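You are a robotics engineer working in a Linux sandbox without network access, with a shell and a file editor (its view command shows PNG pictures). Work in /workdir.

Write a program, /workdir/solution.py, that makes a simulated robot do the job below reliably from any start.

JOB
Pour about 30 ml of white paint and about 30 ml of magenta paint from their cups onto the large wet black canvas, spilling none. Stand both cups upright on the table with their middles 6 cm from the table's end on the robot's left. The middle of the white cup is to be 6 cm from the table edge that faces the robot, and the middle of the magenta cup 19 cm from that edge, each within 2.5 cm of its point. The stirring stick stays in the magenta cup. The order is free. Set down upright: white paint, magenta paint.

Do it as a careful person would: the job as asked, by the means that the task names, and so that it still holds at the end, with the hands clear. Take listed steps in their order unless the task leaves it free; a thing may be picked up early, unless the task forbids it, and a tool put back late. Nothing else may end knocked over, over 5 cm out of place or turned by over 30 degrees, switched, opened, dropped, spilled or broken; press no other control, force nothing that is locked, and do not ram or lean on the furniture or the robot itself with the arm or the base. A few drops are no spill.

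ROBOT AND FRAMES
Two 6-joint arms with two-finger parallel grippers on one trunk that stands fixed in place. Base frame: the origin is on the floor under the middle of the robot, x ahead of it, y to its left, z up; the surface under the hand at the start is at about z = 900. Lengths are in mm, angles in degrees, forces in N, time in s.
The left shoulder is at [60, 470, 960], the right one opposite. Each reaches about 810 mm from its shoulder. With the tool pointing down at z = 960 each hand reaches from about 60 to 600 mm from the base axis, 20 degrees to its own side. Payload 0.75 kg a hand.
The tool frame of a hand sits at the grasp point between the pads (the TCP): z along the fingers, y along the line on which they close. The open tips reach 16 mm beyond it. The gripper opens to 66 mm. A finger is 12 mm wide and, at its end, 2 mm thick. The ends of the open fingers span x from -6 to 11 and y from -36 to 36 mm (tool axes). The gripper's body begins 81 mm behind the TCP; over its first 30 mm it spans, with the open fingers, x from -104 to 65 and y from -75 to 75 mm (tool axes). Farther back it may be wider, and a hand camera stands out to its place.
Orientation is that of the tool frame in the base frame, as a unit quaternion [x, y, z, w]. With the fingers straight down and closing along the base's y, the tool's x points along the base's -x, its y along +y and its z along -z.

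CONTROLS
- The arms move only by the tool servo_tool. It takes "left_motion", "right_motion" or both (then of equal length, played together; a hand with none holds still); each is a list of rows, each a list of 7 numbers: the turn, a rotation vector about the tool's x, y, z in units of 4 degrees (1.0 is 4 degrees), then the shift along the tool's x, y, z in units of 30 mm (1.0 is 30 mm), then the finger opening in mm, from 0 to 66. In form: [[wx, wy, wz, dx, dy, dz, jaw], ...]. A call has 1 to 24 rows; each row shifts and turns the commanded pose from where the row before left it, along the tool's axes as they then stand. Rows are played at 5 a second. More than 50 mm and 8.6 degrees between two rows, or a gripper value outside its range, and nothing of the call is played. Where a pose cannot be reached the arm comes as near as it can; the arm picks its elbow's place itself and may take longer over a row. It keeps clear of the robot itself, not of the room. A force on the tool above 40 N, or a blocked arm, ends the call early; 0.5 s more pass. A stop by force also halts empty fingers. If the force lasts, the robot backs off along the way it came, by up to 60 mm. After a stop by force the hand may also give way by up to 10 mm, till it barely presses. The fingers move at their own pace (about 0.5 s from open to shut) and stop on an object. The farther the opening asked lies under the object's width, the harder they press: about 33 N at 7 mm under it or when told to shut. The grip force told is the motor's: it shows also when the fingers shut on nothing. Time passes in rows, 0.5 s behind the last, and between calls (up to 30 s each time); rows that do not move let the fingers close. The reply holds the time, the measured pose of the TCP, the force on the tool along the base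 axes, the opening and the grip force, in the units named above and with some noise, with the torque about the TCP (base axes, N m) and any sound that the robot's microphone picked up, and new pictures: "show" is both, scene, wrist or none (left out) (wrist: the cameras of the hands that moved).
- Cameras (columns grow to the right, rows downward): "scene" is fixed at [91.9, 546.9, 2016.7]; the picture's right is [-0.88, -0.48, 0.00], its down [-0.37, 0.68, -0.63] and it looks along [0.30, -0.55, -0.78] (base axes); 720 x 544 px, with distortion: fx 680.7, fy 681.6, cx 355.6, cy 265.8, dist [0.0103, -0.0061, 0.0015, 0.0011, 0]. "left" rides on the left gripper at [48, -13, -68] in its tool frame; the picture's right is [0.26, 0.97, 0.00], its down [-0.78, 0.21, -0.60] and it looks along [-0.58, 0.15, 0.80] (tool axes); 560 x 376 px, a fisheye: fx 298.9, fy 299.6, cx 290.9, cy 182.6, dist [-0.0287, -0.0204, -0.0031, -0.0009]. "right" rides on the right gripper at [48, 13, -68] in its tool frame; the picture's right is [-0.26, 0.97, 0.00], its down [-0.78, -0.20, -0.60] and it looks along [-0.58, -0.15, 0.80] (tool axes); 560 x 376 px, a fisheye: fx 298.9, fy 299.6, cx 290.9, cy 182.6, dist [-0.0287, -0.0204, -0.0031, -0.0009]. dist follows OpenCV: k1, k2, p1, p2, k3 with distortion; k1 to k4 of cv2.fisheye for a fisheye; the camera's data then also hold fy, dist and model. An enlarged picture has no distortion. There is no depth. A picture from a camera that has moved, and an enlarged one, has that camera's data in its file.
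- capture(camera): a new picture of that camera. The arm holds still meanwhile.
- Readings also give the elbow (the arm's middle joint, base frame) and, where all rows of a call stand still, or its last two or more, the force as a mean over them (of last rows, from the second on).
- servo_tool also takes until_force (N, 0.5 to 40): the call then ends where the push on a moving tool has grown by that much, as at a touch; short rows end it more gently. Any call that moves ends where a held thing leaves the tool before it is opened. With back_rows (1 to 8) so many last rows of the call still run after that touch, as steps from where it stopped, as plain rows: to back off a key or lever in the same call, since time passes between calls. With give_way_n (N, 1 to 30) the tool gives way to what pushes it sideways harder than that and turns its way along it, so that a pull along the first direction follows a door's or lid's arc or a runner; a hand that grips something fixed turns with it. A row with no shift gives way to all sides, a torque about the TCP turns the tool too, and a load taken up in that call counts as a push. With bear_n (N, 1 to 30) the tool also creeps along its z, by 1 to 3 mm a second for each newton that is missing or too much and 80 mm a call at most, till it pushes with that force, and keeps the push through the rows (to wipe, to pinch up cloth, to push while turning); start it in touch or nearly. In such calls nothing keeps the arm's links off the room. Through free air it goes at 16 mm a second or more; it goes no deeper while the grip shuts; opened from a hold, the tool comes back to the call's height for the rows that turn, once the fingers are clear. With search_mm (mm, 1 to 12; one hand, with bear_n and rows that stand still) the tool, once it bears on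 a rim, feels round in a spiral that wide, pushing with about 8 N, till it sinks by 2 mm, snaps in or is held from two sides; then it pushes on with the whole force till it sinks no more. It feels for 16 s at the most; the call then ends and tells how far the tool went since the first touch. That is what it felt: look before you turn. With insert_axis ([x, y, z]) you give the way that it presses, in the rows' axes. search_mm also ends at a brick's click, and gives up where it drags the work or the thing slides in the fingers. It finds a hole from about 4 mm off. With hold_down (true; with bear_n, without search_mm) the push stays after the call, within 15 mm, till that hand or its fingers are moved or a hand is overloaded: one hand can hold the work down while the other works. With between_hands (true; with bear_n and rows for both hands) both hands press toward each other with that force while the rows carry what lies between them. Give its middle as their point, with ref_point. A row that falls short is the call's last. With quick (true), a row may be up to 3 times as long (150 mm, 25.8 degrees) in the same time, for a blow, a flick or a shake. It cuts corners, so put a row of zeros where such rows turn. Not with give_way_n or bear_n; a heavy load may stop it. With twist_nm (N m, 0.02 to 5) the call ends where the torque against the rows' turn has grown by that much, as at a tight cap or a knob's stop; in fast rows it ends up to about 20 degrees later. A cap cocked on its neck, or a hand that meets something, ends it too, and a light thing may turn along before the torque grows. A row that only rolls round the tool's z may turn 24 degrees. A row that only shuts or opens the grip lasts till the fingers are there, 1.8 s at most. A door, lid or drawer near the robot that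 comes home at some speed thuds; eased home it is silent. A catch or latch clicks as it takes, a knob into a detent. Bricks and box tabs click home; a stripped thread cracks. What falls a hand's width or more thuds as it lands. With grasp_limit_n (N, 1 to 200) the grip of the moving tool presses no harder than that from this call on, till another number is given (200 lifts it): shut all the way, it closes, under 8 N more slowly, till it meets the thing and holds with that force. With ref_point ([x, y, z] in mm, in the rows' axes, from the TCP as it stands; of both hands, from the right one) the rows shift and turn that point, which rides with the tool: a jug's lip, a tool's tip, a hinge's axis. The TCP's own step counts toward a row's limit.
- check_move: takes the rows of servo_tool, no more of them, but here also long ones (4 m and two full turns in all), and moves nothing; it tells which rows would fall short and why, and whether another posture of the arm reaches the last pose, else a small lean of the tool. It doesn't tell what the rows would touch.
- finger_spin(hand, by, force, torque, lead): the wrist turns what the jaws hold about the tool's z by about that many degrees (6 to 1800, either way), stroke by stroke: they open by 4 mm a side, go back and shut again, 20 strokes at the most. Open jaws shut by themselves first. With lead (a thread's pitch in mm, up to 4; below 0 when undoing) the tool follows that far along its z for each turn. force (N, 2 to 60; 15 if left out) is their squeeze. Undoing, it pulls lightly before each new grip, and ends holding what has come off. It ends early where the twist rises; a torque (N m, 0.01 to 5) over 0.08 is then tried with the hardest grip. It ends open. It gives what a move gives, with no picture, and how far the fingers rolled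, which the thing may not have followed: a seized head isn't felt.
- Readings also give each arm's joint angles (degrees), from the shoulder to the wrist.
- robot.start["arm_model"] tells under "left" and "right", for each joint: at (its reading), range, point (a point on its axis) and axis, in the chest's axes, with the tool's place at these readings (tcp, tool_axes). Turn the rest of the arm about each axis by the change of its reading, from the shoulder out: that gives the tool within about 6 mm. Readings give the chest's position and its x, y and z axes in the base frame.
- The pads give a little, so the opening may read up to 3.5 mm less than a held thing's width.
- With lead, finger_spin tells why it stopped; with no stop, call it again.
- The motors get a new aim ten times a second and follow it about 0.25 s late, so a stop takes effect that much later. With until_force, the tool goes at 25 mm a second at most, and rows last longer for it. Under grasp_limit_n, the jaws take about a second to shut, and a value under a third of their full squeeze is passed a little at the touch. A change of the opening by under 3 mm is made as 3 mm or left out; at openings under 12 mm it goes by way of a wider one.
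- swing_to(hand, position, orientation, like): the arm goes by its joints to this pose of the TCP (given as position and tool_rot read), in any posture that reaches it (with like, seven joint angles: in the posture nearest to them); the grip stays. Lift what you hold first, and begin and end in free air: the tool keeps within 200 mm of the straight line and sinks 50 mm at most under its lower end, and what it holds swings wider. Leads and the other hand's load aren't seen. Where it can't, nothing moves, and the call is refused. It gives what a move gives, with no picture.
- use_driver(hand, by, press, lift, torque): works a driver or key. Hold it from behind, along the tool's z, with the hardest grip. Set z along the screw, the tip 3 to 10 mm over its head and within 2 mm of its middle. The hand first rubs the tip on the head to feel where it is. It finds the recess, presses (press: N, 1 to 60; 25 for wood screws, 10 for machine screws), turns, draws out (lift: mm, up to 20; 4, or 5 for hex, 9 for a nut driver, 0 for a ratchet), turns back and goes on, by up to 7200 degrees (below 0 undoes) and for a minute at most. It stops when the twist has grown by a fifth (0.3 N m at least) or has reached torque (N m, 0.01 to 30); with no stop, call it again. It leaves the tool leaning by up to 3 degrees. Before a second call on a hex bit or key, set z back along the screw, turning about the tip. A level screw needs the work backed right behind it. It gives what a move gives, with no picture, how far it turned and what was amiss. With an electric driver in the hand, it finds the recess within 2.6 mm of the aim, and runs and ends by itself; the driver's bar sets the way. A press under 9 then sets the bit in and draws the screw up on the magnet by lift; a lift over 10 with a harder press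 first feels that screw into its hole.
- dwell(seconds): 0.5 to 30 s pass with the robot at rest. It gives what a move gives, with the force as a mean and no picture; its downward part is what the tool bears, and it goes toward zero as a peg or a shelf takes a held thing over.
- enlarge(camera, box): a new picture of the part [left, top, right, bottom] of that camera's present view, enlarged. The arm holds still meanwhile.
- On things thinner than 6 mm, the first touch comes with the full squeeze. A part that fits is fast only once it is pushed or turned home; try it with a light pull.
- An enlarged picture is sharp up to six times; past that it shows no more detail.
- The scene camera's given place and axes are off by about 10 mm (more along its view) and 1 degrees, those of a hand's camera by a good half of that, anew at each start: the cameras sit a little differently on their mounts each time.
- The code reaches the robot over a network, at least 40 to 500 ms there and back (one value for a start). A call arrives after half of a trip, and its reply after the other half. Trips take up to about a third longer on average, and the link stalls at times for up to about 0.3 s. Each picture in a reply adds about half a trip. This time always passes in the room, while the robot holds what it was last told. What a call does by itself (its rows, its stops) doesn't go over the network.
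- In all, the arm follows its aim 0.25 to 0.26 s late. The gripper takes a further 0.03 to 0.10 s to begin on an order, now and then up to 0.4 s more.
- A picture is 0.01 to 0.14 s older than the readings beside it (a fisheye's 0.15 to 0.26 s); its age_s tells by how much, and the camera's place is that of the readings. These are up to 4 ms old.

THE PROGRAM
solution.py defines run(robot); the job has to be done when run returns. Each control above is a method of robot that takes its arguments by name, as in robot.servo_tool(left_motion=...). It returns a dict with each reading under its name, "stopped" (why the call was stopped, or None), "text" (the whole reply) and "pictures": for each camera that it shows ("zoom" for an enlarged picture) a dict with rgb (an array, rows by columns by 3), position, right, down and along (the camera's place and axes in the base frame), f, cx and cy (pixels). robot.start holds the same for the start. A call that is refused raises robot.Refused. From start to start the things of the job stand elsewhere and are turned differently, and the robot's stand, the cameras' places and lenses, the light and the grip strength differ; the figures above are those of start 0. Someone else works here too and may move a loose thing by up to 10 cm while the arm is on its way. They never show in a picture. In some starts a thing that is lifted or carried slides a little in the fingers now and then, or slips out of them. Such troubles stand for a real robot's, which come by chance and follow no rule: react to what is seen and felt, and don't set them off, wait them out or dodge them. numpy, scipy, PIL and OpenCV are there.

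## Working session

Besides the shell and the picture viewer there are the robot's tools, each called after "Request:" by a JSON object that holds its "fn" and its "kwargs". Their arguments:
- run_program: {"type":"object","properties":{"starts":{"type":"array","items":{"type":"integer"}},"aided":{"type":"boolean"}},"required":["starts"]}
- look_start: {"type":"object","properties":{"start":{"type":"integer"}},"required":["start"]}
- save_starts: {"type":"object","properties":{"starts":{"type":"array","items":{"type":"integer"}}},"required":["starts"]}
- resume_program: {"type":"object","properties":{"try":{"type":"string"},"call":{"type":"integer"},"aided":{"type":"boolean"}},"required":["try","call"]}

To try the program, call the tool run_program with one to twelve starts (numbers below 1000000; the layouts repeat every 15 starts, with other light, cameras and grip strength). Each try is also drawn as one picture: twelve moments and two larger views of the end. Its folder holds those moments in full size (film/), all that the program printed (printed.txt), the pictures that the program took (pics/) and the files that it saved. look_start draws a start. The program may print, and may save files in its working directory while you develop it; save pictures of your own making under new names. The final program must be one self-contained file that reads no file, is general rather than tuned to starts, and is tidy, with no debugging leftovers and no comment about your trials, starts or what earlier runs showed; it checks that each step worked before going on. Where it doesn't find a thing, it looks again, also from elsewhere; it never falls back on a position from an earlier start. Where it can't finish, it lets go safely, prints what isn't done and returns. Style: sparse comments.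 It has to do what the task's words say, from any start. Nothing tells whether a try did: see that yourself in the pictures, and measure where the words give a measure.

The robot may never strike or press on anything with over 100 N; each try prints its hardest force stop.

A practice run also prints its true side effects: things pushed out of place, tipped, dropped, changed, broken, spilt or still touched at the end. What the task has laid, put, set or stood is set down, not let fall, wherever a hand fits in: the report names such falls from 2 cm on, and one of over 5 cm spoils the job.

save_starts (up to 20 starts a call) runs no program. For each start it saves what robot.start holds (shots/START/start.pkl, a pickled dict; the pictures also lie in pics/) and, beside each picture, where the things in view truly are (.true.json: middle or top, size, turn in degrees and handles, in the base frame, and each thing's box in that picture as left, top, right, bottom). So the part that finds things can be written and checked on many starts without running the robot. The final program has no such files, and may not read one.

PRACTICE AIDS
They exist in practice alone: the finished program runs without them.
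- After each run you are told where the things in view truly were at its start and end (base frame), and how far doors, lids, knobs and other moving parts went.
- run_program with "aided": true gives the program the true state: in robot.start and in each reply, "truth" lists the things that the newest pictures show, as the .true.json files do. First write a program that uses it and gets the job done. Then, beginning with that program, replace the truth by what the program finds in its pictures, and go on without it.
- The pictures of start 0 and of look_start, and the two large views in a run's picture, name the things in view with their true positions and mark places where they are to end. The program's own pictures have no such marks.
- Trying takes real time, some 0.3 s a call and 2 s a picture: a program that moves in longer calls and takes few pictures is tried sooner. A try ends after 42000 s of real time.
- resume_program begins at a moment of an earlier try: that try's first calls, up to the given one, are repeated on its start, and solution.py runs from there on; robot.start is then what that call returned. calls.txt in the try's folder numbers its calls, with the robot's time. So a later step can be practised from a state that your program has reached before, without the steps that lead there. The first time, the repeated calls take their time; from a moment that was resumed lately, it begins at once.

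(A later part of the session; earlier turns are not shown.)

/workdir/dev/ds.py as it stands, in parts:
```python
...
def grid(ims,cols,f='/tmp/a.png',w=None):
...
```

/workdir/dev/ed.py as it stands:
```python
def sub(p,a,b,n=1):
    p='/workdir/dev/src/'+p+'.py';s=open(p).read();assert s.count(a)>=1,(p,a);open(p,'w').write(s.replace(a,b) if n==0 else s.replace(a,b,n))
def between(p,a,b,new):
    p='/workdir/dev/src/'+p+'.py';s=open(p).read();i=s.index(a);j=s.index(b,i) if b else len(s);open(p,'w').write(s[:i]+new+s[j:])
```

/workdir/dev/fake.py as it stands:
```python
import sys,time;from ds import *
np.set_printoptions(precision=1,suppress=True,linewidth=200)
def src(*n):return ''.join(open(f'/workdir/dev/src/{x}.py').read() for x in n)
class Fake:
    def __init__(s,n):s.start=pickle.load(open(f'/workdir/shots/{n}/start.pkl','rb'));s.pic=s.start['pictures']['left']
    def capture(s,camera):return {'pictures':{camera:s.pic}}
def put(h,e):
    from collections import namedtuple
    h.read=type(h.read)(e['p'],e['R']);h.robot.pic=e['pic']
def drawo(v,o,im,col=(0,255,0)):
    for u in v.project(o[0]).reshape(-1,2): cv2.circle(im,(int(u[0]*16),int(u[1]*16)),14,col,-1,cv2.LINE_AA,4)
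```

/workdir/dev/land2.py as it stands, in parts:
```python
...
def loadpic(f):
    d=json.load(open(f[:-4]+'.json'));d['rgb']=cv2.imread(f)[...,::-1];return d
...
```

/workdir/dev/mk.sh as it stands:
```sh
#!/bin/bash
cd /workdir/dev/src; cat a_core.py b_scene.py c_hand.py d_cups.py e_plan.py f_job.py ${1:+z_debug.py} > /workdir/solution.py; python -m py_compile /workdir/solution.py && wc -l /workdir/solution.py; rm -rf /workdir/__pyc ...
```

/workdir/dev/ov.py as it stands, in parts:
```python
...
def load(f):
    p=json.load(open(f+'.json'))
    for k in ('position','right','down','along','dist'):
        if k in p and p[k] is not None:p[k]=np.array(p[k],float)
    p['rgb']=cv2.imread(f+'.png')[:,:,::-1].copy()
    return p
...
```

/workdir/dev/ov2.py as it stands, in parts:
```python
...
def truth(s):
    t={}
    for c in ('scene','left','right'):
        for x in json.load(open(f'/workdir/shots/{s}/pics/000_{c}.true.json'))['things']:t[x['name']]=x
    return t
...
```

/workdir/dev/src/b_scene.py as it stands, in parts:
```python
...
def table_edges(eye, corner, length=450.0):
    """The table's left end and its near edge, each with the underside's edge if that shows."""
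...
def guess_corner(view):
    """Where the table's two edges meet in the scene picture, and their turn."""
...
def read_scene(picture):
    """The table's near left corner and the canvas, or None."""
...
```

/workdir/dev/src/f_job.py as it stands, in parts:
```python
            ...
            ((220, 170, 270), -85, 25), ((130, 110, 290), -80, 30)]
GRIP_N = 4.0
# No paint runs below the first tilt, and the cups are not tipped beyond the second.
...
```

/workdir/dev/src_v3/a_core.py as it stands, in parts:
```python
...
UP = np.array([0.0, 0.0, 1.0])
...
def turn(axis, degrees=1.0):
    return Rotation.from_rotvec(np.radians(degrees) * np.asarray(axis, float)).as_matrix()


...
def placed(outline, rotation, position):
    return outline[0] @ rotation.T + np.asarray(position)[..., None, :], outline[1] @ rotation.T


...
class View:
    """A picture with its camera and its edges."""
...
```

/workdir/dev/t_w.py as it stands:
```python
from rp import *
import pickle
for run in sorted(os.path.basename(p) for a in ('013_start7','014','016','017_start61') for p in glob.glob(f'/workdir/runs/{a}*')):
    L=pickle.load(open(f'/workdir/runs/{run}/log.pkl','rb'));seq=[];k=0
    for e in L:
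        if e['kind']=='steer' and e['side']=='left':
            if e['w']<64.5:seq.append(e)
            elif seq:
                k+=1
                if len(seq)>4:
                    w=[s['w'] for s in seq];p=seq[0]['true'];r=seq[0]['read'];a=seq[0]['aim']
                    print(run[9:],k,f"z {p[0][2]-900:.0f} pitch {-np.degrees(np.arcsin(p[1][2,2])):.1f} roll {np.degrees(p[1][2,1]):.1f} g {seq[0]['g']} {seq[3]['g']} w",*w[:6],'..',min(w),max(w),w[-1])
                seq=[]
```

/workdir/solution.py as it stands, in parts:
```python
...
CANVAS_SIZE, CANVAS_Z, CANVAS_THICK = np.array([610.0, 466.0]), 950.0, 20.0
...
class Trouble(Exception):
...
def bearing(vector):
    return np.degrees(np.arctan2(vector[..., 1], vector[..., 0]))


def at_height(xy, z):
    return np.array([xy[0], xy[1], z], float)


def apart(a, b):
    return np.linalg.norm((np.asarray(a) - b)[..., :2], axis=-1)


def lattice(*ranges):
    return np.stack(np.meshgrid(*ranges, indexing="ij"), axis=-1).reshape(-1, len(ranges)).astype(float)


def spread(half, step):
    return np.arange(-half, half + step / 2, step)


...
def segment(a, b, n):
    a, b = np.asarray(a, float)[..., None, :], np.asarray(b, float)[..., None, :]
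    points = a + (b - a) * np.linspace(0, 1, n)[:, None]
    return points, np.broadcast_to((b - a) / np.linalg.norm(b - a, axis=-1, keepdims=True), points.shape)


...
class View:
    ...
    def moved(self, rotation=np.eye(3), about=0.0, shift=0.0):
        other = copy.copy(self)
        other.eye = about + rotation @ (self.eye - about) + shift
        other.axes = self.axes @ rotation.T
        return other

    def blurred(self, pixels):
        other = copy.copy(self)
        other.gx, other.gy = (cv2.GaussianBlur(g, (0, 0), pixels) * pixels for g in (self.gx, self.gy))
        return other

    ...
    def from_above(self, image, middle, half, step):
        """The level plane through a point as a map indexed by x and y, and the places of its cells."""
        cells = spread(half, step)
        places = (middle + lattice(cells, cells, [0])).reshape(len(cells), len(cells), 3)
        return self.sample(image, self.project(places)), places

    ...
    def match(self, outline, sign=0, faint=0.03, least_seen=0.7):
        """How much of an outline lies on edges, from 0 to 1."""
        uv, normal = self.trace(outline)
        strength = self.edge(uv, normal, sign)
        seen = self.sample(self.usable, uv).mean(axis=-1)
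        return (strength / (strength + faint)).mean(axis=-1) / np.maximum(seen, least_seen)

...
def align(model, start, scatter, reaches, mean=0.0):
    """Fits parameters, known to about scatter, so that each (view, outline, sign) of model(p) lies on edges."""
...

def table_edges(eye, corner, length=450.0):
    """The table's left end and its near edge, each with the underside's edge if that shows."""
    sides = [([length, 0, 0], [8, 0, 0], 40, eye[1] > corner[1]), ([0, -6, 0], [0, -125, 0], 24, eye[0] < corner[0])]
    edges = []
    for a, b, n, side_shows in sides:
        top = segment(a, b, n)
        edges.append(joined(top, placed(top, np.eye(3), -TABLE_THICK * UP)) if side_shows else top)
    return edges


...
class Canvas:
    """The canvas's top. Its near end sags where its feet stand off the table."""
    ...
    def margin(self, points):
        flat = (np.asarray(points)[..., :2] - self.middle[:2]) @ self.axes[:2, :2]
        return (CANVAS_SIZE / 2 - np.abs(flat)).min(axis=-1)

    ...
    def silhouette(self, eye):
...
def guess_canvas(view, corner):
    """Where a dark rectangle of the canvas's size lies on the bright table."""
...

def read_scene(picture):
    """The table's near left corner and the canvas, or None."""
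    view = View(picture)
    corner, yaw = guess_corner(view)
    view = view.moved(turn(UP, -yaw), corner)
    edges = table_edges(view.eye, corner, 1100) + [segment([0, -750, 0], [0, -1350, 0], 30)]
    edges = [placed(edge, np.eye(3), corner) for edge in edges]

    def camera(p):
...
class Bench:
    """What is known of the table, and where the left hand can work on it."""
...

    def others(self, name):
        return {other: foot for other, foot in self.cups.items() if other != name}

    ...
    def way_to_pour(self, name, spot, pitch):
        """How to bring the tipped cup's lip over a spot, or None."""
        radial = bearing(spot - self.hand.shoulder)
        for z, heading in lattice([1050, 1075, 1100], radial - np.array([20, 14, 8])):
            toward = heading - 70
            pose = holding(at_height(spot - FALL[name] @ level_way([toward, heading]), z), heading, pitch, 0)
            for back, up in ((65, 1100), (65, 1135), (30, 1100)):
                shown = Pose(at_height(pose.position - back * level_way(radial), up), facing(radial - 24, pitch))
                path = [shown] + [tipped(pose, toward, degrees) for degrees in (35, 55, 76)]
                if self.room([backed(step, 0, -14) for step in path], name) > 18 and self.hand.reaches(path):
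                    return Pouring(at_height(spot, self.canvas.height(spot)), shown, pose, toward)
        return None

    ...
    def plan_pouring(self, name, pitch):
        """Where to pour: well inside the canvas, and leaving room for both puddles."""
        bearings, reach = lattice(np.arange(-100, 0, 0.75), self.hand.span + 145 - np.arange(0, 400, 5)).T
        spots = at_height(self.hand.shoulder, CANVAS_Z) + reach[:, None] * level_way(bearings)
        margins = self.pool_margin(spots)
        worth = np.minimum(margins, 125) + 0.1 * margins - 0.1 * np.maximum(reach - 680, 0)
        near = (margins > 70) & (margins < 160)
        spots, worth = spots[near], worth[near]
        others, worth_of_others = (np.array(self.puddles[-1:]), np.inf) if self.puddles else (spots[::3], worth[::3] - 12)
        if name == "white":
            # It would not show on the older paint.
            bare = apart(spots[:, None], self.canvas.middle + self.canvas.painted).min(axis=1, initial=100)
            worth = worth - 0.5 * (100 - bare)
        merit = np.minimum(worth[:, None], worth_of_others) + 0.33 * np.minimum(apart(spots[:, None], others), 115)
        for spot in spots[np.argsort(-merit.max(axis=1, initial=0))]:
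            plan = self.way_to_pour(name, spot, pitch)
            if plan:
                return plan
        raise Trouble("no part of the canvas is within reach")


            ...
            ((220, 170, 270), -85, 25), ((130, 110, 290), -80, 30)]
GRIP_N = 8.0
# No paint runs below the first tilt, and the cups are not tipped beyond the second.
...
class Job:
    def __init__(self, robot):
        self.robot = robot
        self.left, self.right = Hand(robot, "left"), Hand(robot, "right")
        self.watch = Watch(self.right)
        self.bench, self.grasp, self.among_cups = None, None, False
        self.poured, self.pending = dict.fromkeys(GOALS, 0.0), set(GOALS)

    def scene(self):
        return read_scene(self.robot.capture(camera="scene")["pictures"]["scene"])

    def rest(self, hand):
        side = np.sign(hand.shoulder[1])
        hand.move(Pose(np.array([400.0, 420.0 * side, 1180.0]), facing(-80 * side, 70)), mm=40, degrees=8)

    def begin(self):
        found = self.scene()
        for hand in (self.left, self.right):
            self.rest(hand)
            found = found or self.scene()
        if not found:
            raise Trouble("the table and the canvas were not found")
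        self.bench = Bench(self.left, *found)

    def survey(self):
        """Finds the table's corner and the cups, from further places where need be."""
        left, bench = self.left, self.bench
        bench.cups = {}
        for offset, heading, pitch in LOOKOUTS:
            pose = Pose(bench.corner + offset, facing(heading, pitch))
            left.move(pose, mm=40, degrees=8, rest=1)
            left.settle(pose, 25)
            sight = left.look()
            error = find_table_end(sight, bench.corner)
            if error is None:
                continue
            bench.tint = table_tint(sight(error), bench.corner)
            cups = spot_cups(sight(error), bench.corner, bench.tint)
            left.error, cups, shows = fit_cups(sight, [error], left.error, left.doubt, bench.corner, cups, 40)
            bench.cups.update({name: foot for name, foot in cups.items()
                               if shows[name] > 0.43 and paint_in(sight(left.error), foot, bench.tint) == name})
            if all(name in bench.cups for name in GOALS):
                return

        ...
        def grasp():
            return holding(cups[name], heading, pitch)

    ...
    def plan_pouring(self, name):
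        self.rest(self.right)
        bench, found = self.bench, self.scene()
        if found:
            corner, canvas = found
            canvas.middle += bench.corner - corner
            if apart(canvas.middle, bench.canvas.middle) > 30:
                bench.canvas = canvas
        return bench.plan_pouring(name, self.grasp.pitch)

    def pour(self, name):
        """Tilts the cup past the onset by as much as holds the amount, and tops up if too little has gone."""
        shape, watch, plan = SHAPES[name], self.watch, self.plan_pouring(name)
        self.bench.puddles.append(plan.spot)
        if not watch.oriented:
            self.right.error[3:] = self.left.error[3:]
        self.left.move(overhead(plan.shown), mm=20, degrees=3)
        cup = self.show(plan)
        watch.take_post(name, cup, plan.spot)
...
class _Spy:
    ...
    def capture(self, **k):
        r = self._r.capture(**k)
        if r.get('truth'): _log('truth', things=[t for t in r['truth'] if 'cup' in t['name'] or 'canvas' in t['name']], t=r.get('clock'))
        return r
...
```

```bash
cd /workdir/dev; sed -i "s/for a in (.*) for p/for a in sys.argv[1:] for p/" t_w.py; python t_w.py 018; python hl.py 018; cat > t_tilt.py <<'E'
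from rp import *
import pickle
for run in sorted(os.path.basename(p) for a in sys.argv[1:] for p in glob.glob(f'/workdir/runs/{a}*')):
    L=pickle.load(open(f'/workdir/runs/{run}/log.pkl','rb'));T={'white':[],'magenta':[]};last=None
    for e in L:
        if e['kind']=='truth':last=e
        if e['kind']=='find' and e['half']==85 and last:
            T[e['name']]+=[('up',t.get('tilt')) for t in last['things'] if t['name'].startswith(e['name'])]
        if e['kind']=='onset':T[nm]+=[('onset',round(e['tilt'],1),t.get('tilt')) for t in last['things'] if t['name'].startswith(nm)]
        if e['kind']=='held':nm=e['name']
    print(run[9:],str(T).replace('np.float64','').replace("'",''),'canvas tilt',max([t.get('tilt',0) for e in L if e['kind']=='truth' for t in e['things'] if 'canvas' in t['name']],default=None))
E
python t_tilt.py 018; python land2.py 018
```

```text
54 1 z 46 pitch 15.2 roll -0.3 g 6.2 7.1 w 48.9 48.9 48.9 47.5 47.5 47.5 .. 47.5 48.9 47.5
54 2 z 46 pitch 15.1 roll -0.1 g 5.8 6.0 w 54.5 54.5 53.7 53.2 53.2 53.2 .. 52.9 54.5 52.9
61 1 z 46 pitch 15.0 roll -0.0 g 7.2 6.2 w 49.8 49.6 49.6 49.6 49.6 49.6 .. 49.6 49.8 49.6
61 2 z 44 pitch 15.0 roll 0.1 g 6.5 6.9 w 52.8 52.6 52.6 52.6 52.6 52.6 .. 52.6 52.8 52.6
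63 1 z 44 pitch 15.3 roll -0.0 g 6.8 5.7 w 48.8 48.8 48.8 48.8 48.8 48.8 .. 48.8 48.8 48.8
63 2 z 45 pitch 15.1 roll 0.3 g 6.9 6.6 w 52.8 52.8 52.8 52.8 52.8 52.8 .. 52.4 52.8 52.4
64 1 z 45 pitch 15.0 roll 0.1 g 4.9 5.4 w 49.2 49.2 49.2 49.2 49.2 49.2 .. 49.0 49.2 49.0
64 2 z 45 pitch 14.6 roll 0.0 g 5.8 5.2 w 52.6 52.6 52.6 52.6 52.6 52.6 .. 52.6 52.6 52.6
67 1 z 46 pitch 14.9 roll -0.3 g 6.8 6.8 w 48.9 48.3 48.3 48.3 48.3 48.3 .. 48.3 48.9 48.3
67 2 z 46 pitch 14.9 roll 0.2 g 6.4 8.1 w 53.2 52.7 52.7 52.7 52.7 52.7 .. 52.7 53.2 52.7
018_start54 w table 40.75 26.25 28.4 held 41.0 23.75
018_start54 m table 42.75 31.5 27.4 held None None
018_start61 w table 41.25 None None held 40.25 27.5 None None
018_start61 m table 57.5 44.5 35.7 held 58.75 45.5
018_start63 w table 41.5 27.25 28.1 held 41.75 24.25
018_start63 m table 57.75 45.25 34.4 held 56.5 44.0
018_start64 w table 45.0 26.0 37.9 held 45.0 30.0
018_start64 m table 51.75 41.5 27.1 held 51.75 None None
018_start67 w table 41.0 27.0 27.6 held 40.25 25.0
018_start67 m table 50.5 38.5 31.1 held 50.5 37.25
54 {white: [(up, 4), (onset, (64.8), 66), (up, 66)], magenta: [(up, 7), (onset, (62.7), 62)]} canvas tilt 3
61 {white: [(up, 1), (onset, (64.1), 65), (up, 65), (up, 1)], magenta: [(up, 1), (onset, (51.3), 53), (up, 53)]} canvas tilt 0
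63 {white: [(up, 3), (onset, (67.0), 66), (up, 66)], magenta: [(up, 1), (onset, (53.1), 53), (up, 53)]} canvas tilt 6
64 {white: [(up, 3), (onset, (61.0), 65), (up, 65)], magenta: [(up, 3), (onset, (52.8), 56), (up, 56)]} canvas tilt 0
67 {white: [(up, 1), (onset, (66.1), 66), (up, 66)], magenta: [(up, 2), (onset, (57.5), 58), (up, 58)]} canvas tilt 5
018_start54  w d[ -5. -17.] out 12 left -13 r50 gap 98 (plan 153) tilt[ 1.1 -2.2] | m d[-23. -11.] out -7 left -25 r51 gap 109 (plan 154) tilt[ 1.1 -2.2] |
018_start61  w d[ 6. -8.] out 10 left 1 r61 gap 74 (plan 121) tilt[ 0.  -0.3] | m d[9. 6.] out 1 left 11 r59 gap 71 (plan 135) tilt[ 0.  -0.3] |
018_start63  w d[  2. -12.] out 11 left -3 r57 gap 68 (plan 126) tilt[-0.6 -0.5] | m d[-25.  36.] out -42 left -11 r70 gap 19 (plan 102) tilt[ 0.2 -1.6] |
018_start64  w d[-13.   8.] out -14 left -5 r54 gap 83 (plan 137) tilt[-0.1  0.1] | m d[ -2. -10.] out 8 left -6 r47 gap 104 (plan 149) tilt[-0.1  0.1] |
018_start67  w d[-19.  11.] out -19 left -11 r55 gap 73 (plan 147) tilt[ 1.8 -3.7] | m d[-35.  46.] out -58 left 0 r55 gap 76 (plan 175) tilt[ 1.7 -3.7] |
```

View /tmp/a.png

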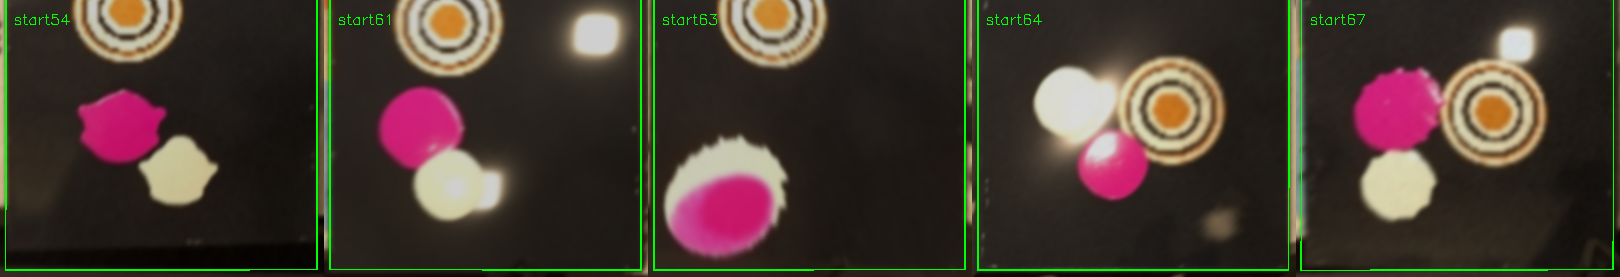

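```bash
cd /workdir/dev; cat > t_cv.py <<'E'
from rp import *
import pickle
for run in sys.argv[1:]:
    L=pickle.load(open(f'/workdir/runs/{run}/log.pkl','rb'));prev=None;print(run);t=0
    for e in L:
        if e['kind']=='steer':t=e['t']
        if e['kind']=='truth':
            for c in e['things']:
                if 'canvas' in c['name']:
                    s=(c['centre'],c.get('tilt'),c.get('foot_top_z'))
                    if s!=prev:print(f'  t{t:.0f}',*s)
                    prev=s
        if e['kind'] in('held','onset','run'):print(f'  t{t:.0f}',e['kind'],e.get('name',''))
        if e['kind']=='spot':print('  spot',e['spot'].round(),'corner',e['corner'],'canvas',e['canvas'][0].round())
E
python t_cv.py 018_start63 018_start67; python - <<'E'
from fake import *
for n in range(15):
    T=truth(n);c=T['large wet canvas'];tb=T['island top']['centre'];e=tb[0]-591;a=np.radians(c['yaw']);R=np.array([[np.cos(a),-np.sin(a)],[np.sin(a),np.cos(a)]])
    P=np.array([[1,1],[1,-1],[-1,1],[-1,-1]])*[305,233]@R.T+c['centre'][:2];P=P[np.argsort(P[:,0])[:2]];P=P[np.argsort(-P[:,1])]
    print(n,c['centre'],c['yaw'],c.get('tilt'),'near corners x-edge: left %.0f right %.0f'%tuple(P[:,0]-e))
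E
```

```text
018_start63
  t0 [564.0, -258.0, 925.0] 0 [900.0, 950.0]
  t41 held white
  spot [ 334. -174.  952.] corner [232. 193. 900.] canvas [ 518. -263.  952.]
  t119 onset 
  t136 run 
  t206 held magenta
  spot [ 308. -184.  952.] corner [232. 193. 900.] canvas [ 474. -264.  951.]
  t268 onset 
  t286 run 
  t298 [562.0, -256.0, 926.0] 6 [865.0, 986.0]
018_start67
  t0 [568.0, -150.0, 925.0] 0 [900.0, 950.0]
  t36 held white
  spot [375. -64. 951.] corner [256. 243. 900.] canvas [ 543. -150.  951.]
  t100 onset 
  t114 run 
  t126 [567.0, -148.0, 925.0] 5 [866.0, 984.0]
  t176 held magenta
  spot [491. -81. 951.] corner [256. 243. 900.] canvas [ 543. -150.  951.]
  t232 onset 
  t247 run 
0 [635.0, -211.0, 925.0] -91.0 0 near corners x-edge: left 119 right 109
1 [609.0, -209.0, 925.0] 5.0 0 near corners x-edge: left -3 right 37
2 [619.0, -235.0, 925.0] 10.0 0 near corners x-edge: left -10 right 71
3 [564.0, -258.0, 925.0] 5.0 0 near corners x-edge: left -48 right -8
4 [554.0, -184.0, 925.0] 172.0 0 near corners x-edge: left -4 right -68
5 [569.0, -240.0, 908.0] -1.0 4 near corners x-edge: left -70 right -78
6 [573.0, -225.0, 925.0] 174.0 0 near corners x-edge: left 6 right -43
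7 [568.0, -150.0, 925.0] -179.0 0 near corners x-edge: left -29 right -21
8 [641.0, -178.0, 925.0] -171.0 0 near corners x-edge: left 15 right 88
9 [604.0, -136.0, 909.0] 3.0 3 near corners x-edge: left -51 right -26
10 [661.0, -146.0, 925.0] -1.0 0 near corners x-edge: left 72 right 64
11 [708.0, -204.0, 925.0] -178.0 0 near corners x-edge: left 107 right 123
12 [627.0, -146.0, 925.0] 178.0 0 near corners x-edge: left -8 right -24
13 [666.0, -211.0, 925.0] -170.0 0 near corners x-edge: left 37 right 118
14 [606.0, -264.0, 925.0] 174.0 0 near corners x-edge: left 39 right -10
```

View /workdir/runs/018_start63/film.png

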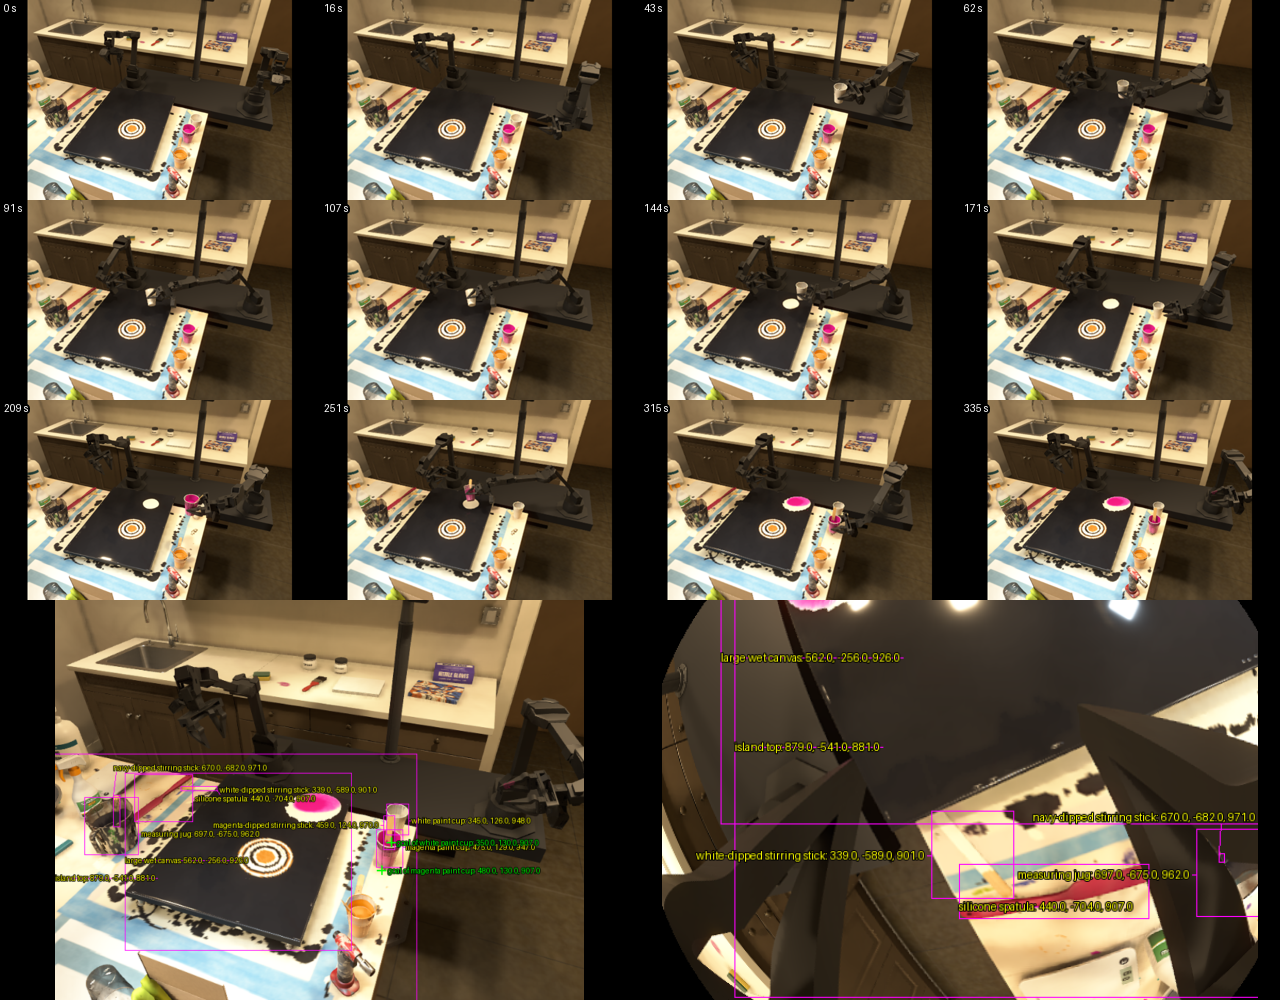

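```bash
cd /workdir/dev; ls ../runs/018_start63/film ../runs/018_start63/pics | grep -v json | grep -i "scene\|^[0-9]*\.png\|_s" | head -30; ls ../runs/018_start63/film; cat land2.py
```

```text
../runs/018_start63/film:
../runs/018_start63/pics:
000_scene.png
001_scene.png
026_scene.png
131_scene.png
198_scene.png
00_0s.png
01_16s.png
02_43s.png
03_62s.png
04_91s.png
05_107s.png
06_144s.png
07_171s.png
08_209s.png
09_251s.png
10_315s.png
11_335s.png
from rp import *
import json
def loadpic(f):
    d=json.load(open(f[:-4]+'.json'));d['rgb']=cv2.imread(f)[...,::-1];return d
def land(run,ims):
    n=int(run.split('start')[1]);F=sorted(glob.glob(f'/workdir/runs/{run}/pics/*scene.png'))
    L=pickle.load(open(f'/workdir/runs/{run}/log.pkl','rb'));sp=[e for e in L if e['kind']=='spot']
    if not sp:return
    o='';first=None
    for e,f in zip(sp,F[-2:] if len(sp)>1 else F[-1:]):
        v=View(loadpic(f));c0=sp[0]['corner'];m0,a0=sp[0]['canvas']
        edges=[placed(x,np.eye(3),c0) for x in table_edges(v.eye,c0,1100)+[segment([0,-750,0],[0,-1350,0],30)]]
        cam=lambda p:v.moved(turn(p[:3]),c0,p[3:6]);yaw=bearing(a0[:,0]);sag=np.degrees((950-m0[2])/305);k0=[m0[0],m0[1],yaw,sag,0]
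        p=align(lambda p:[(cam(p),x,1) for x in edges],np.zeros(6),np.array([1,1,1.5,15,15,15]),[14,10,6,4,2])
        p=align(lambda p:[(cam(p),x,1) for x in edges]+[(cam(p),Canvas(*p[6:]).silhouette(v.eye),-1)],[*p,*k0],np.array([1,1,1.5,15,15,15,50,50,10,2,2]),[8,6,4,3,2],np.r_[np.zeros(6),k0])
        cv=Canvas(*p[6:]);w=cam(p);g=lattice(spread(305,1.5),spread(233,1.5),[0]).reshape(408,312,3) if 0 else None
        X,Y=np.arange(-315,100,1.5),np.arange(-243,243,1.5);Q=lattice(X,Y,[0]).reshape(len(X),len(Y),3)
        if a0[0,0]<0:Q=-Q
        if abs(a0[0,0])<.5:Q=Q[...,[1,0,2]]*[np.sign(a0[1,0]),np.sign(a0[0,1]),1]+[0,0,0];X=Y
        P=Q@cv.axes.T+cv.middle;im=w.sample(w.rgb,w.project(P));br=np.percentile(w.rgb.max(axis=2),90);mg=cv.margin(P)
        m=(im.min(axis=2)>.35*br if e['name']=='white' else im@np.float32([1,-2,1])>.3*br)&(mg>3)&(apart(P,e['spot'])<135)&(apart(P,cv.middle)>92)
        k,lab=cv2.connectedComponents(cv2.morphologyEx(m.astype(np.uint8),cv2.MORPH_OPEN,cv2.getStructuringElement(cv2.MORPH_ELLIPSE,(21,21))))
        if k<2:continue
        b=max((P[lab==j] for j in range(1,k)),key=len);d=b.mean(0)-e['spot'];r=level_way(bearing(e['spot']-[60,470,0]))
        o+=f" {e['name'][0]} d{d[:2].round()} out {d@r:.0f} left {np.cross(r,d)[2]:.0f} r{np.sqrt(len(b)*2.25/np.pi):.0f} gap {cv.margin(b).min():.0f} (plan {cv.margin(e['spot']):.0f}) tilt{p[9:]} |"
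    print(run,o);im=np.ascontiguousarray(np.clip(im/br*200,0,255).astype(np.uint8)[::-1,::-1]);im[(abs(mg)<1)[::-1,::-1]]=(0,255,0);cv2.putText(im,run[4:],(13,24),0,.5,(0,255,0));ims.append(im)
if __name__=='__main__':
    ims=[]
    for run in sorted(os.path.basename(p) for a in sys.argv[1:] for p in glob.glob(f'/workdir/runs/{a}*')):land(run,ims)
    grid(ims,5)
```

```bash
cd /workdir/dev; cat > t_creep.py <<'E'
from rp import *
from land2 import loadpic
ims=[]
for r,fs in (('018_start63',['film/10_315s.png','film/11_335s.png']),):
    for f in fs:
        im=cv2.imread(f'/workdir/runs/{r}/{f}')[...,::-1];print(im.shape);ims.append(cv2.resize(im[200:330,260:440],(540,390),interpolation=cv2.INTER_CUBIC))
for f in ('000','026','131'):
    p=loadpic(f'/workdir/runs/018_start63/pics/{f}_scene.png');v=View(p);c,yaw=guess_corner(v);r=read_scene(p);print(f,c,yaw,r and (r[1].middle-r[0]).round())
    im=p['rgb'].copy()
    for e in table_edges(v.eye,c,700):drawo(v,placed(e,turn(UP,yaw),c),im)
    ims.append(cv2.resize(im[180:440,240:600],(540,390)))
grid(ims,3)
E
python t_creep.py
```

```text
(400, 640, 3)
(400, 640, 3)
000 [232. 193. 900.] 0 [ 286. -456.   52.]
026 [232. 193. 900.] 0 [ 286. -456.   52.]
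131 [276. 193. 900.] 0 [ 242. -457.   51.]
```

View /tmp/a.png

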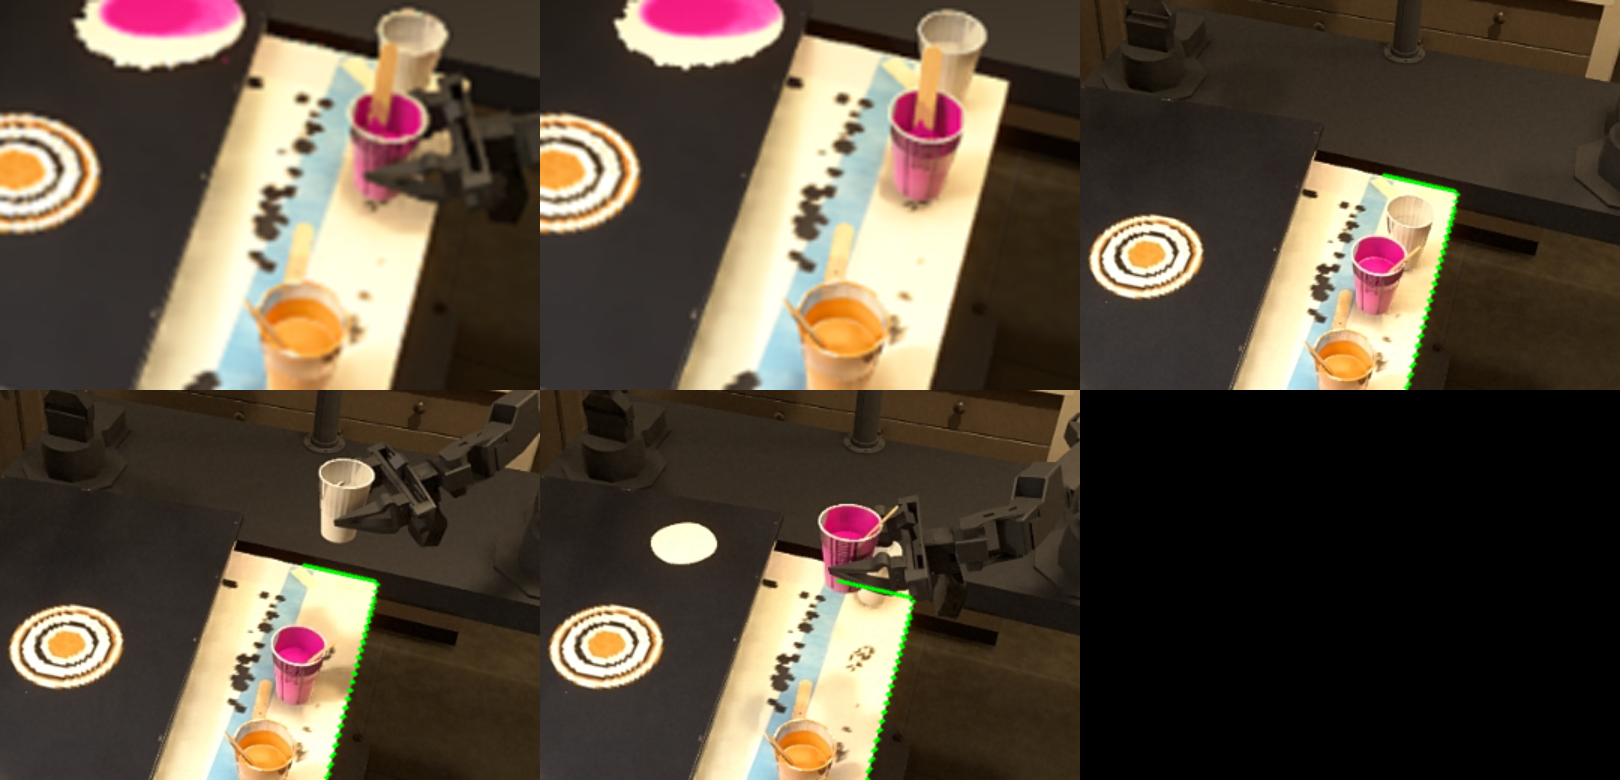

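```bash
cd /workdir/dev; python - <<'E'
from ed import *
between('b_scene','def read_scene(',None,'''def read_scene(picture, earlier=None):
    """The table's near left corner and the canvas, or None. An earlier reading fixes the table and the camera."""
    view = View(picture)
    scatter = np.array([1, 1, 1.5, 15, 15, 15, 50, 50, 10, 0.7, 0.7])
    if earlier:
        corner, view.eye, view.axes = earlier.corner, earlier.view.eye, earlier.view.axes
        scatter[:6] /= 100
    else:
        corner, yaw = guess_corner(view)
        view = view.moved(turn(UP, -yaw), corner)
    edges = table_edges(view.eye, corner, 1100) + [segment([0, -750, 0], [0, -1350, 0], 30)]
    edges = [placed(edge, np.eye(3), corner) for edge in edges]

    def camera(p):
        return view.moved(turn(p[:3]), corner, p[3:6])

    def table(p):
        return [(camera(p), edge, 1) for edge in edges]

    def both(p):
        return table(p) + [(camera(p), Canvas(*p[6:]).silhouette(view.eye), -1)]

    square = align(table, np.zeros(6), scatter[:6], [6, 4, 2])
    coarse = camera(square).blurred(1.5)
    guess = guess_canvas(coarse, corner)
    shifts = lattice(spread(36, 3), spread(36, 3), [0])
    fits = []
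    for sag in (0.0, 3.3):
        tries = [(turned, coarse.match(placed(Canvas(*guess + [0, 0, turned], sag).silhouette(view.eye),
                                              np.eye(3), shifts), -1, 0.1)) for turned in spread(4, 1)]
        turned, score = max(tries, key=lambda t: t[1].max())
        canvas = [*guess + shifts[score.argmax()] + [0, 0, turned], sag, 0]
        fits.append(align(both, [*square, *canvas], scatter, [6, 4, 3, 2], np.r_[np.zeros(6), canvas]))
    scores = [[seen.match(outline, sign, 0.06) for seen, outline, sign in both(p)] for p in fits]
    best = np.argmax([score[-1] for score in scores])
    if scores[best][-1] < 0.3 or (not earlier and min(scores[best][:2]) < 0.25):
        return None
    view, canvas = camera(fits[best]), Canvas(*fits[best][6:])
    colours, places = view.from_above(view.colour, canvas.middle, 380, 8)
    canvas.painted = places[(np.ptp(colours, axis=2) > 0.35) & (canvas.margin(places) > 30)] - canvas.middle
    return Scene(corner, canvas, view)


''')
sub('b_scene','''def table_edges(''','''Scene = namedtuple("Scene", "corner canvas view")


def table_edges(''')
sub('f_job','''    def scene(self):
        return read_scene(self.robot.capture(camera="scene")["pictures"]["scene"])
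''','''    def overlook(self):
        return read_scene(self.robot.capture(camera="scene")["pictures"]["scene"], self.scene)
''')
between('f_job','    def begin(self)','    def survey(','''    def begin(self):
        self.scene = self.overlook()
        for hand in (self.left, self.right):
            self.rest(hand)
            self.scene = self.scene or self.overlook()
        if not self.scene:
            raise Trouble("the table and the canvas were not found")
        self.bench = Bench(self.left, self.scene.corner, self.scene.canvas)

''')
between('f_job','        bench, found = self.bench, self.scene()','    def pour(','''        bench, now = self.bench, self.overlook()
        if now and apart(now.canvas.middle, bench.canvas.middle) > 20:
            bench.canvas = now.canvas
        return bench.plan_pouring(name, self.grasp.pitch)

''')
sub('f_job','self.bench, self.grasp, self.among_cups = None, None, False','self.scene, self.bench, self.grasp, self.among_cups = None, None, None, False')
sub('e_plan','radial = bearing(spot - self.hand.shoulder)','radial = bearing(spot - self.shoulder())')
sub('e_plan','spots = at_height(self.hand.shoulder, CANVAS_Z)','spots = at_height(self.shoulder(), CANVAS_Z)')
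sub('e_plan','''    def others(self''','''    def shoulder(self):
        return self.hand.shoulder + self.hand.error[3:]

    def others(self''')
sub('f_job','GRIP_N = 4.0','GRIP_N = 8.0')
E
cat > t_again.py <<'E'
from rp import *
from land2 import loadpic
import multiprocessing as mp
def one(run):
    F=sorted(glob.glob(f'/workdir/runs/{run}/pics/*scene.png'));s=read_scene(loadpic(F[0]));T=truth(int(run.split('start')[1])%15);tb=T['island top']['centre']
    o=f"{run} rel err {(s.canvas.middle-s.corner-np.array(T['large wet canvas']['centre'])+[tb[0]-591,tb[1]+729,0])[:2].round()} later:"
    for f in F[2:6]:
        r=read_scene(loadpic(f),s);o+=' None' if r is None else f" {apart(r.canvas.middle,s.canvas.middle):.0f}"
    return o
if __name__=='__main__':
    cv2.setNumThreads(1)
    with mp.Pool(2) as p:print('\n'.join(p.map(one,sorted(os.path.basename(p) for a in ('014','015','017','018') for p in glob.glob(f'/workdir/runs/{a}*')),1)))
E
python t_again.py; ./mk.sh; cat >> /workdir/solution.py <<'E'

_pick = Job.pick
def pick(self, name, *a):
    global GRIP_N
    GRIP_N = {'white': 13.0, 'magenta': 20.0}[name]
    _pick(self, name, *a)
    print(name, GRIP_N, self.grasp.width, self.left.width, self.robot.dwell(seconds=2)['left_grasp_force'])
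Job.pick = pick
Job.pour = lambda self, name: self.pending.discard(name)
E
cat t_scene.py | head -30
```

```text
014_start26 rel err [-7. -1.] later: 0 0 0
014_start34 rel err [ 3. -5.] later: 0 0 0
015_start35 rel err [ 9. -6.] later: 1 2 0
015_start46 rel err [ 4. -8.] later: 0 0 0
015_start48 rel err [ 5. -7.] later: 1 2 17
017_start49 rel err [-14.  11.] later: 0 0 0
017_start50 rel err [3. 7.] later: 13 13 13
017_start51 rel err [-1. -8.] later: 0 0 0
017_start54 rel err [  3. -18.] later: 1 1 1
017_start56 rel err [ 2. -4.] later: 0 0 0
017_start61 rel err [16. -9.] later: 0 0 0 0
018_start54 rel err [  3. -18.] later: 1 1 1
018_start61 rel err [16. -9.] later: 0 0 0
018_start63 rel err [ 10. -10.] later: 0 0 105
018_start64 rel err [ 3. -4.] later: 0 0 0
018_start67 rel err [ 7. -6.] later: 0 16 16
1172 /workdir/solution.py
import sys,time;from ds import *
exec(open('src/a_core.py').read()+open('src/b_scene.py').read())
ims=[]
L=[(s,pickle.load(open(f'/workdir/shots/{s}/start.pkl','rb'))['pictures']['scene']) for s in range(20)]
for s,p in L:
    T=truth(s);tb=T['island top']['centre'];c0=np.array([tb[0]-591,tb[1]+729,900])
    t=time.time();c,cv=read_scene(p);t1=time.time()
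    tc=T['large wet canvas'];tv=Canvas(*tc['centre'][:2],tc['yaw'])
    def nl(cv):
        C=np.array([[1,1,0],[-1,1,0],[-1,-1,0],[1,-1,0]])*[305,233,0]@cv.axes.T+cv.middle;return C[np.argmax(-C[:,0]+C[:,1])]
    e=nl(cv)-c-(nl(tv)-c0);P=nl(tv)+[220,-100,0]
    f,sc,m=read_scene.last
    print(s,'corner err',(c-c0)[:2],'near-left err',e[:2],'margin err',round(cv.margin(P-c0+c)-tv.margin(P)),f[0][9:],f[1][9:],np.round(sc[0],2).tolist(),round(sc[1][-1],2),tc['tilt'],f'{t1-t:.1f}s')
    im=p['rgb'].copy()
    for v,o,_ in m:
        for u in v.project(o[0]):cv2.circle(im,(int(u[0]*16),int(u[1]*16)),24,(0,255,0),-1,cv2.LINE_AA,4)
    ims.append(im)
pickle.dump(ims,open('/tmp/ims.pkl','wb'))
```

Request:
{"fn": "save_starts", "kwargs": {"starts": [900,901,902,903,904,905,906,907,908,909,910,911,912,913,914,915,916,917,918,919]}}

```text
shots/900: start.pkl, pics/000_scene.true.json, pics/000_right.true.json, pics/000_left.true.json
shots/901: start.pkl, pics/000_scene.true.json, pics/000_right.true.json, pics/000_left.true.json
shots/902: start.pkl, pics/000_scene.true.json, pics/000_right.true.json, pics/000_left.true.json
shots/903: start.pkl, pics/000_scene.true.json, pics/000_right.true.json, pics/000_left.true.json
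shots/904: start.pkl, pics/000_scene.true.json, pics/000_right.true.json, pics/000_left.true.json
shots/905: start.pkl, pics/000_scene.true.json, pics/000_right.true.json, pics/000_left.true.json
shots/906: start.pkl, pics/000_scene.true.json, pics/000_right.true.json, pics/000_left.true.json
shots/907: start.pkl, pics/000_scene.true.json, pics/000_right.true.json, pics/000_left.true.json
shots/908: start.pkl, pics/000_scene.true.json, pics/000_right.true.json, pics/000_left.true.json
shots/909: start.pkl, pics/000_scene.true.json, pics/000_right.true.json, pics/000_left.true.json
shots/910: start.pkl, pics/000_scene.true.json, pics/000_right.true.json, pics/000_left.true.json
shots/911: start.pkl, pics/000_scene.true.json, pics/000_right.true.json, pics/000_left.true.json
shots/912: start.pkl, pics/000_scene.true.json, pics/000_right.true.json, pics/000_left.true.json
shots/913: start.pkl, pics/000_scene.true.json, pics/000_right.true.json, pics/000_left.true.json
shots/914: start.pkl, pics/000_scene.true.json, pics/000_right.true.json, pics/000_left.true.json
shots/915: start.pkl, pics/000_scene.true.json, pics/000_right.true.json, pics/000_left.true.json
shots/916: start.pkl, pics/000_scene.true.json, pics/000_right.true.json, pics/000_left.true.json
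shots/917: start.pkl, pics/000_scene.true.json, pics/000_right.true.json, pics/000_left.true.json
shots/918: start.pkl, pics/000_scene.true.json, pics/000_right.true.json, pics/000_left.true.json
shots/919: start.pkl, pics/000_scene.true.json, pics/000_right.true.json, pics/000_left.true.json
```

```bash
cd /workdir/dev; ls; cat mk.sh; wc -l src/*; tail -40 ../solution.py
```

```text
an9.py
cal1.py
cal2.py
cal3.py
cal4.py
drop.py
ds.py
ed.py
fake.py
fin.pkl
fin0.py
fin1.py
fin2.py
finds.pkl
gt.pkl
gt.py
he1.pkl
he1.py
hl.py
kin.py
land.py
land2.py
lev.py
levset.pkl
lib0.py
meas1.py
mk.sh
mklev.py
mont.py
ov.py
ov2.py
p1.py
p2.py
p3.py
p4.py
p5.py
p6.py
p7.py
p8.py
reach.py
rp.py
src
src_v1
src_v2
src_v3
t2.py
t_again.py
t_chain.py
t_close.py
t_col.py
t_col2.py
t_col3.py
t_creep.py
t_cv.py
t_face.py
t_lag.py
t_lean.py
t_lev.py
t_mount.py
t_pat.py
t_plan.py
t_post.py
t_pud.py
t_reach.py
t_scene.py
t_survey.py
t_tilt.py
t_vis.py
t_w.py
t_watch.py
tr.py
v_core.py
zf.py
zf2.py
zf3.py
zf4.py
#!/bin/bash
cd /workdir/dev/src; cat a_core.py b_scene.py c_hand.py d_cups.py e_plan.py f_job.py ${1:+z_debug.py} > /workdir/solution.py; python -m py_compile /workdir/solution.py && wc -l /workdir/solution.py; rm -rf /workdir/__pycache__
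  204 src/a_core.py
  117 src/b_scene.py
  170 src/c_hand.py
  124 src/d_cups.py
  120 src/e_plan.py
  437 src/f_job.py
   77 src/z_debug.py
 1249 total
            due = name in self.pending and self.poured[name] <= ENOUGH_ML
            if name in self.bench.cups and (due or not self.in_place(name, 15)):
                way = self.bench.way_in(name, self.bench.cups[name])
                if way:
                    self.pick(name, *way)
                    if due and way[1] < 25:
                        self.pour(name)
                    return True
        return False

    def report(self):
        for name in GOALS:
            if self.poured[name] <= ENOUGH_ML:
                print(f"Not done: only {self.poured[name]:.0f} ml of the {name} paint are poured")
            if not self.in_place(name, 25):
                print(f"Not done: the {name} cup is not seen to stand at its place")


def run(robot):
    job = Job(robot)
    for _ in range(8):
        try:
            if not job.serve():
                job.rest(job.right)
                break
        except Trouble as trouble:
            print(trouble)
        if not job.free_hand():
            print("Not done: the left hand could not be freed")
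            break
    job.report()

_pick = Job.pick
def pick(self, name, *a):
    global GRIP_N
    GRIP_N = {'white': 13.0, 'magenta': 20.0}[name]
    _pick(self, name, *a)
    print(name, GRIP_N, self.grasp.width, self.left.width, self.robot.dwell(seconds=2)['left_grasp_force'])
Job.pick = pick
Job.pour = lambda self, name: self.pending.discard(name)
```

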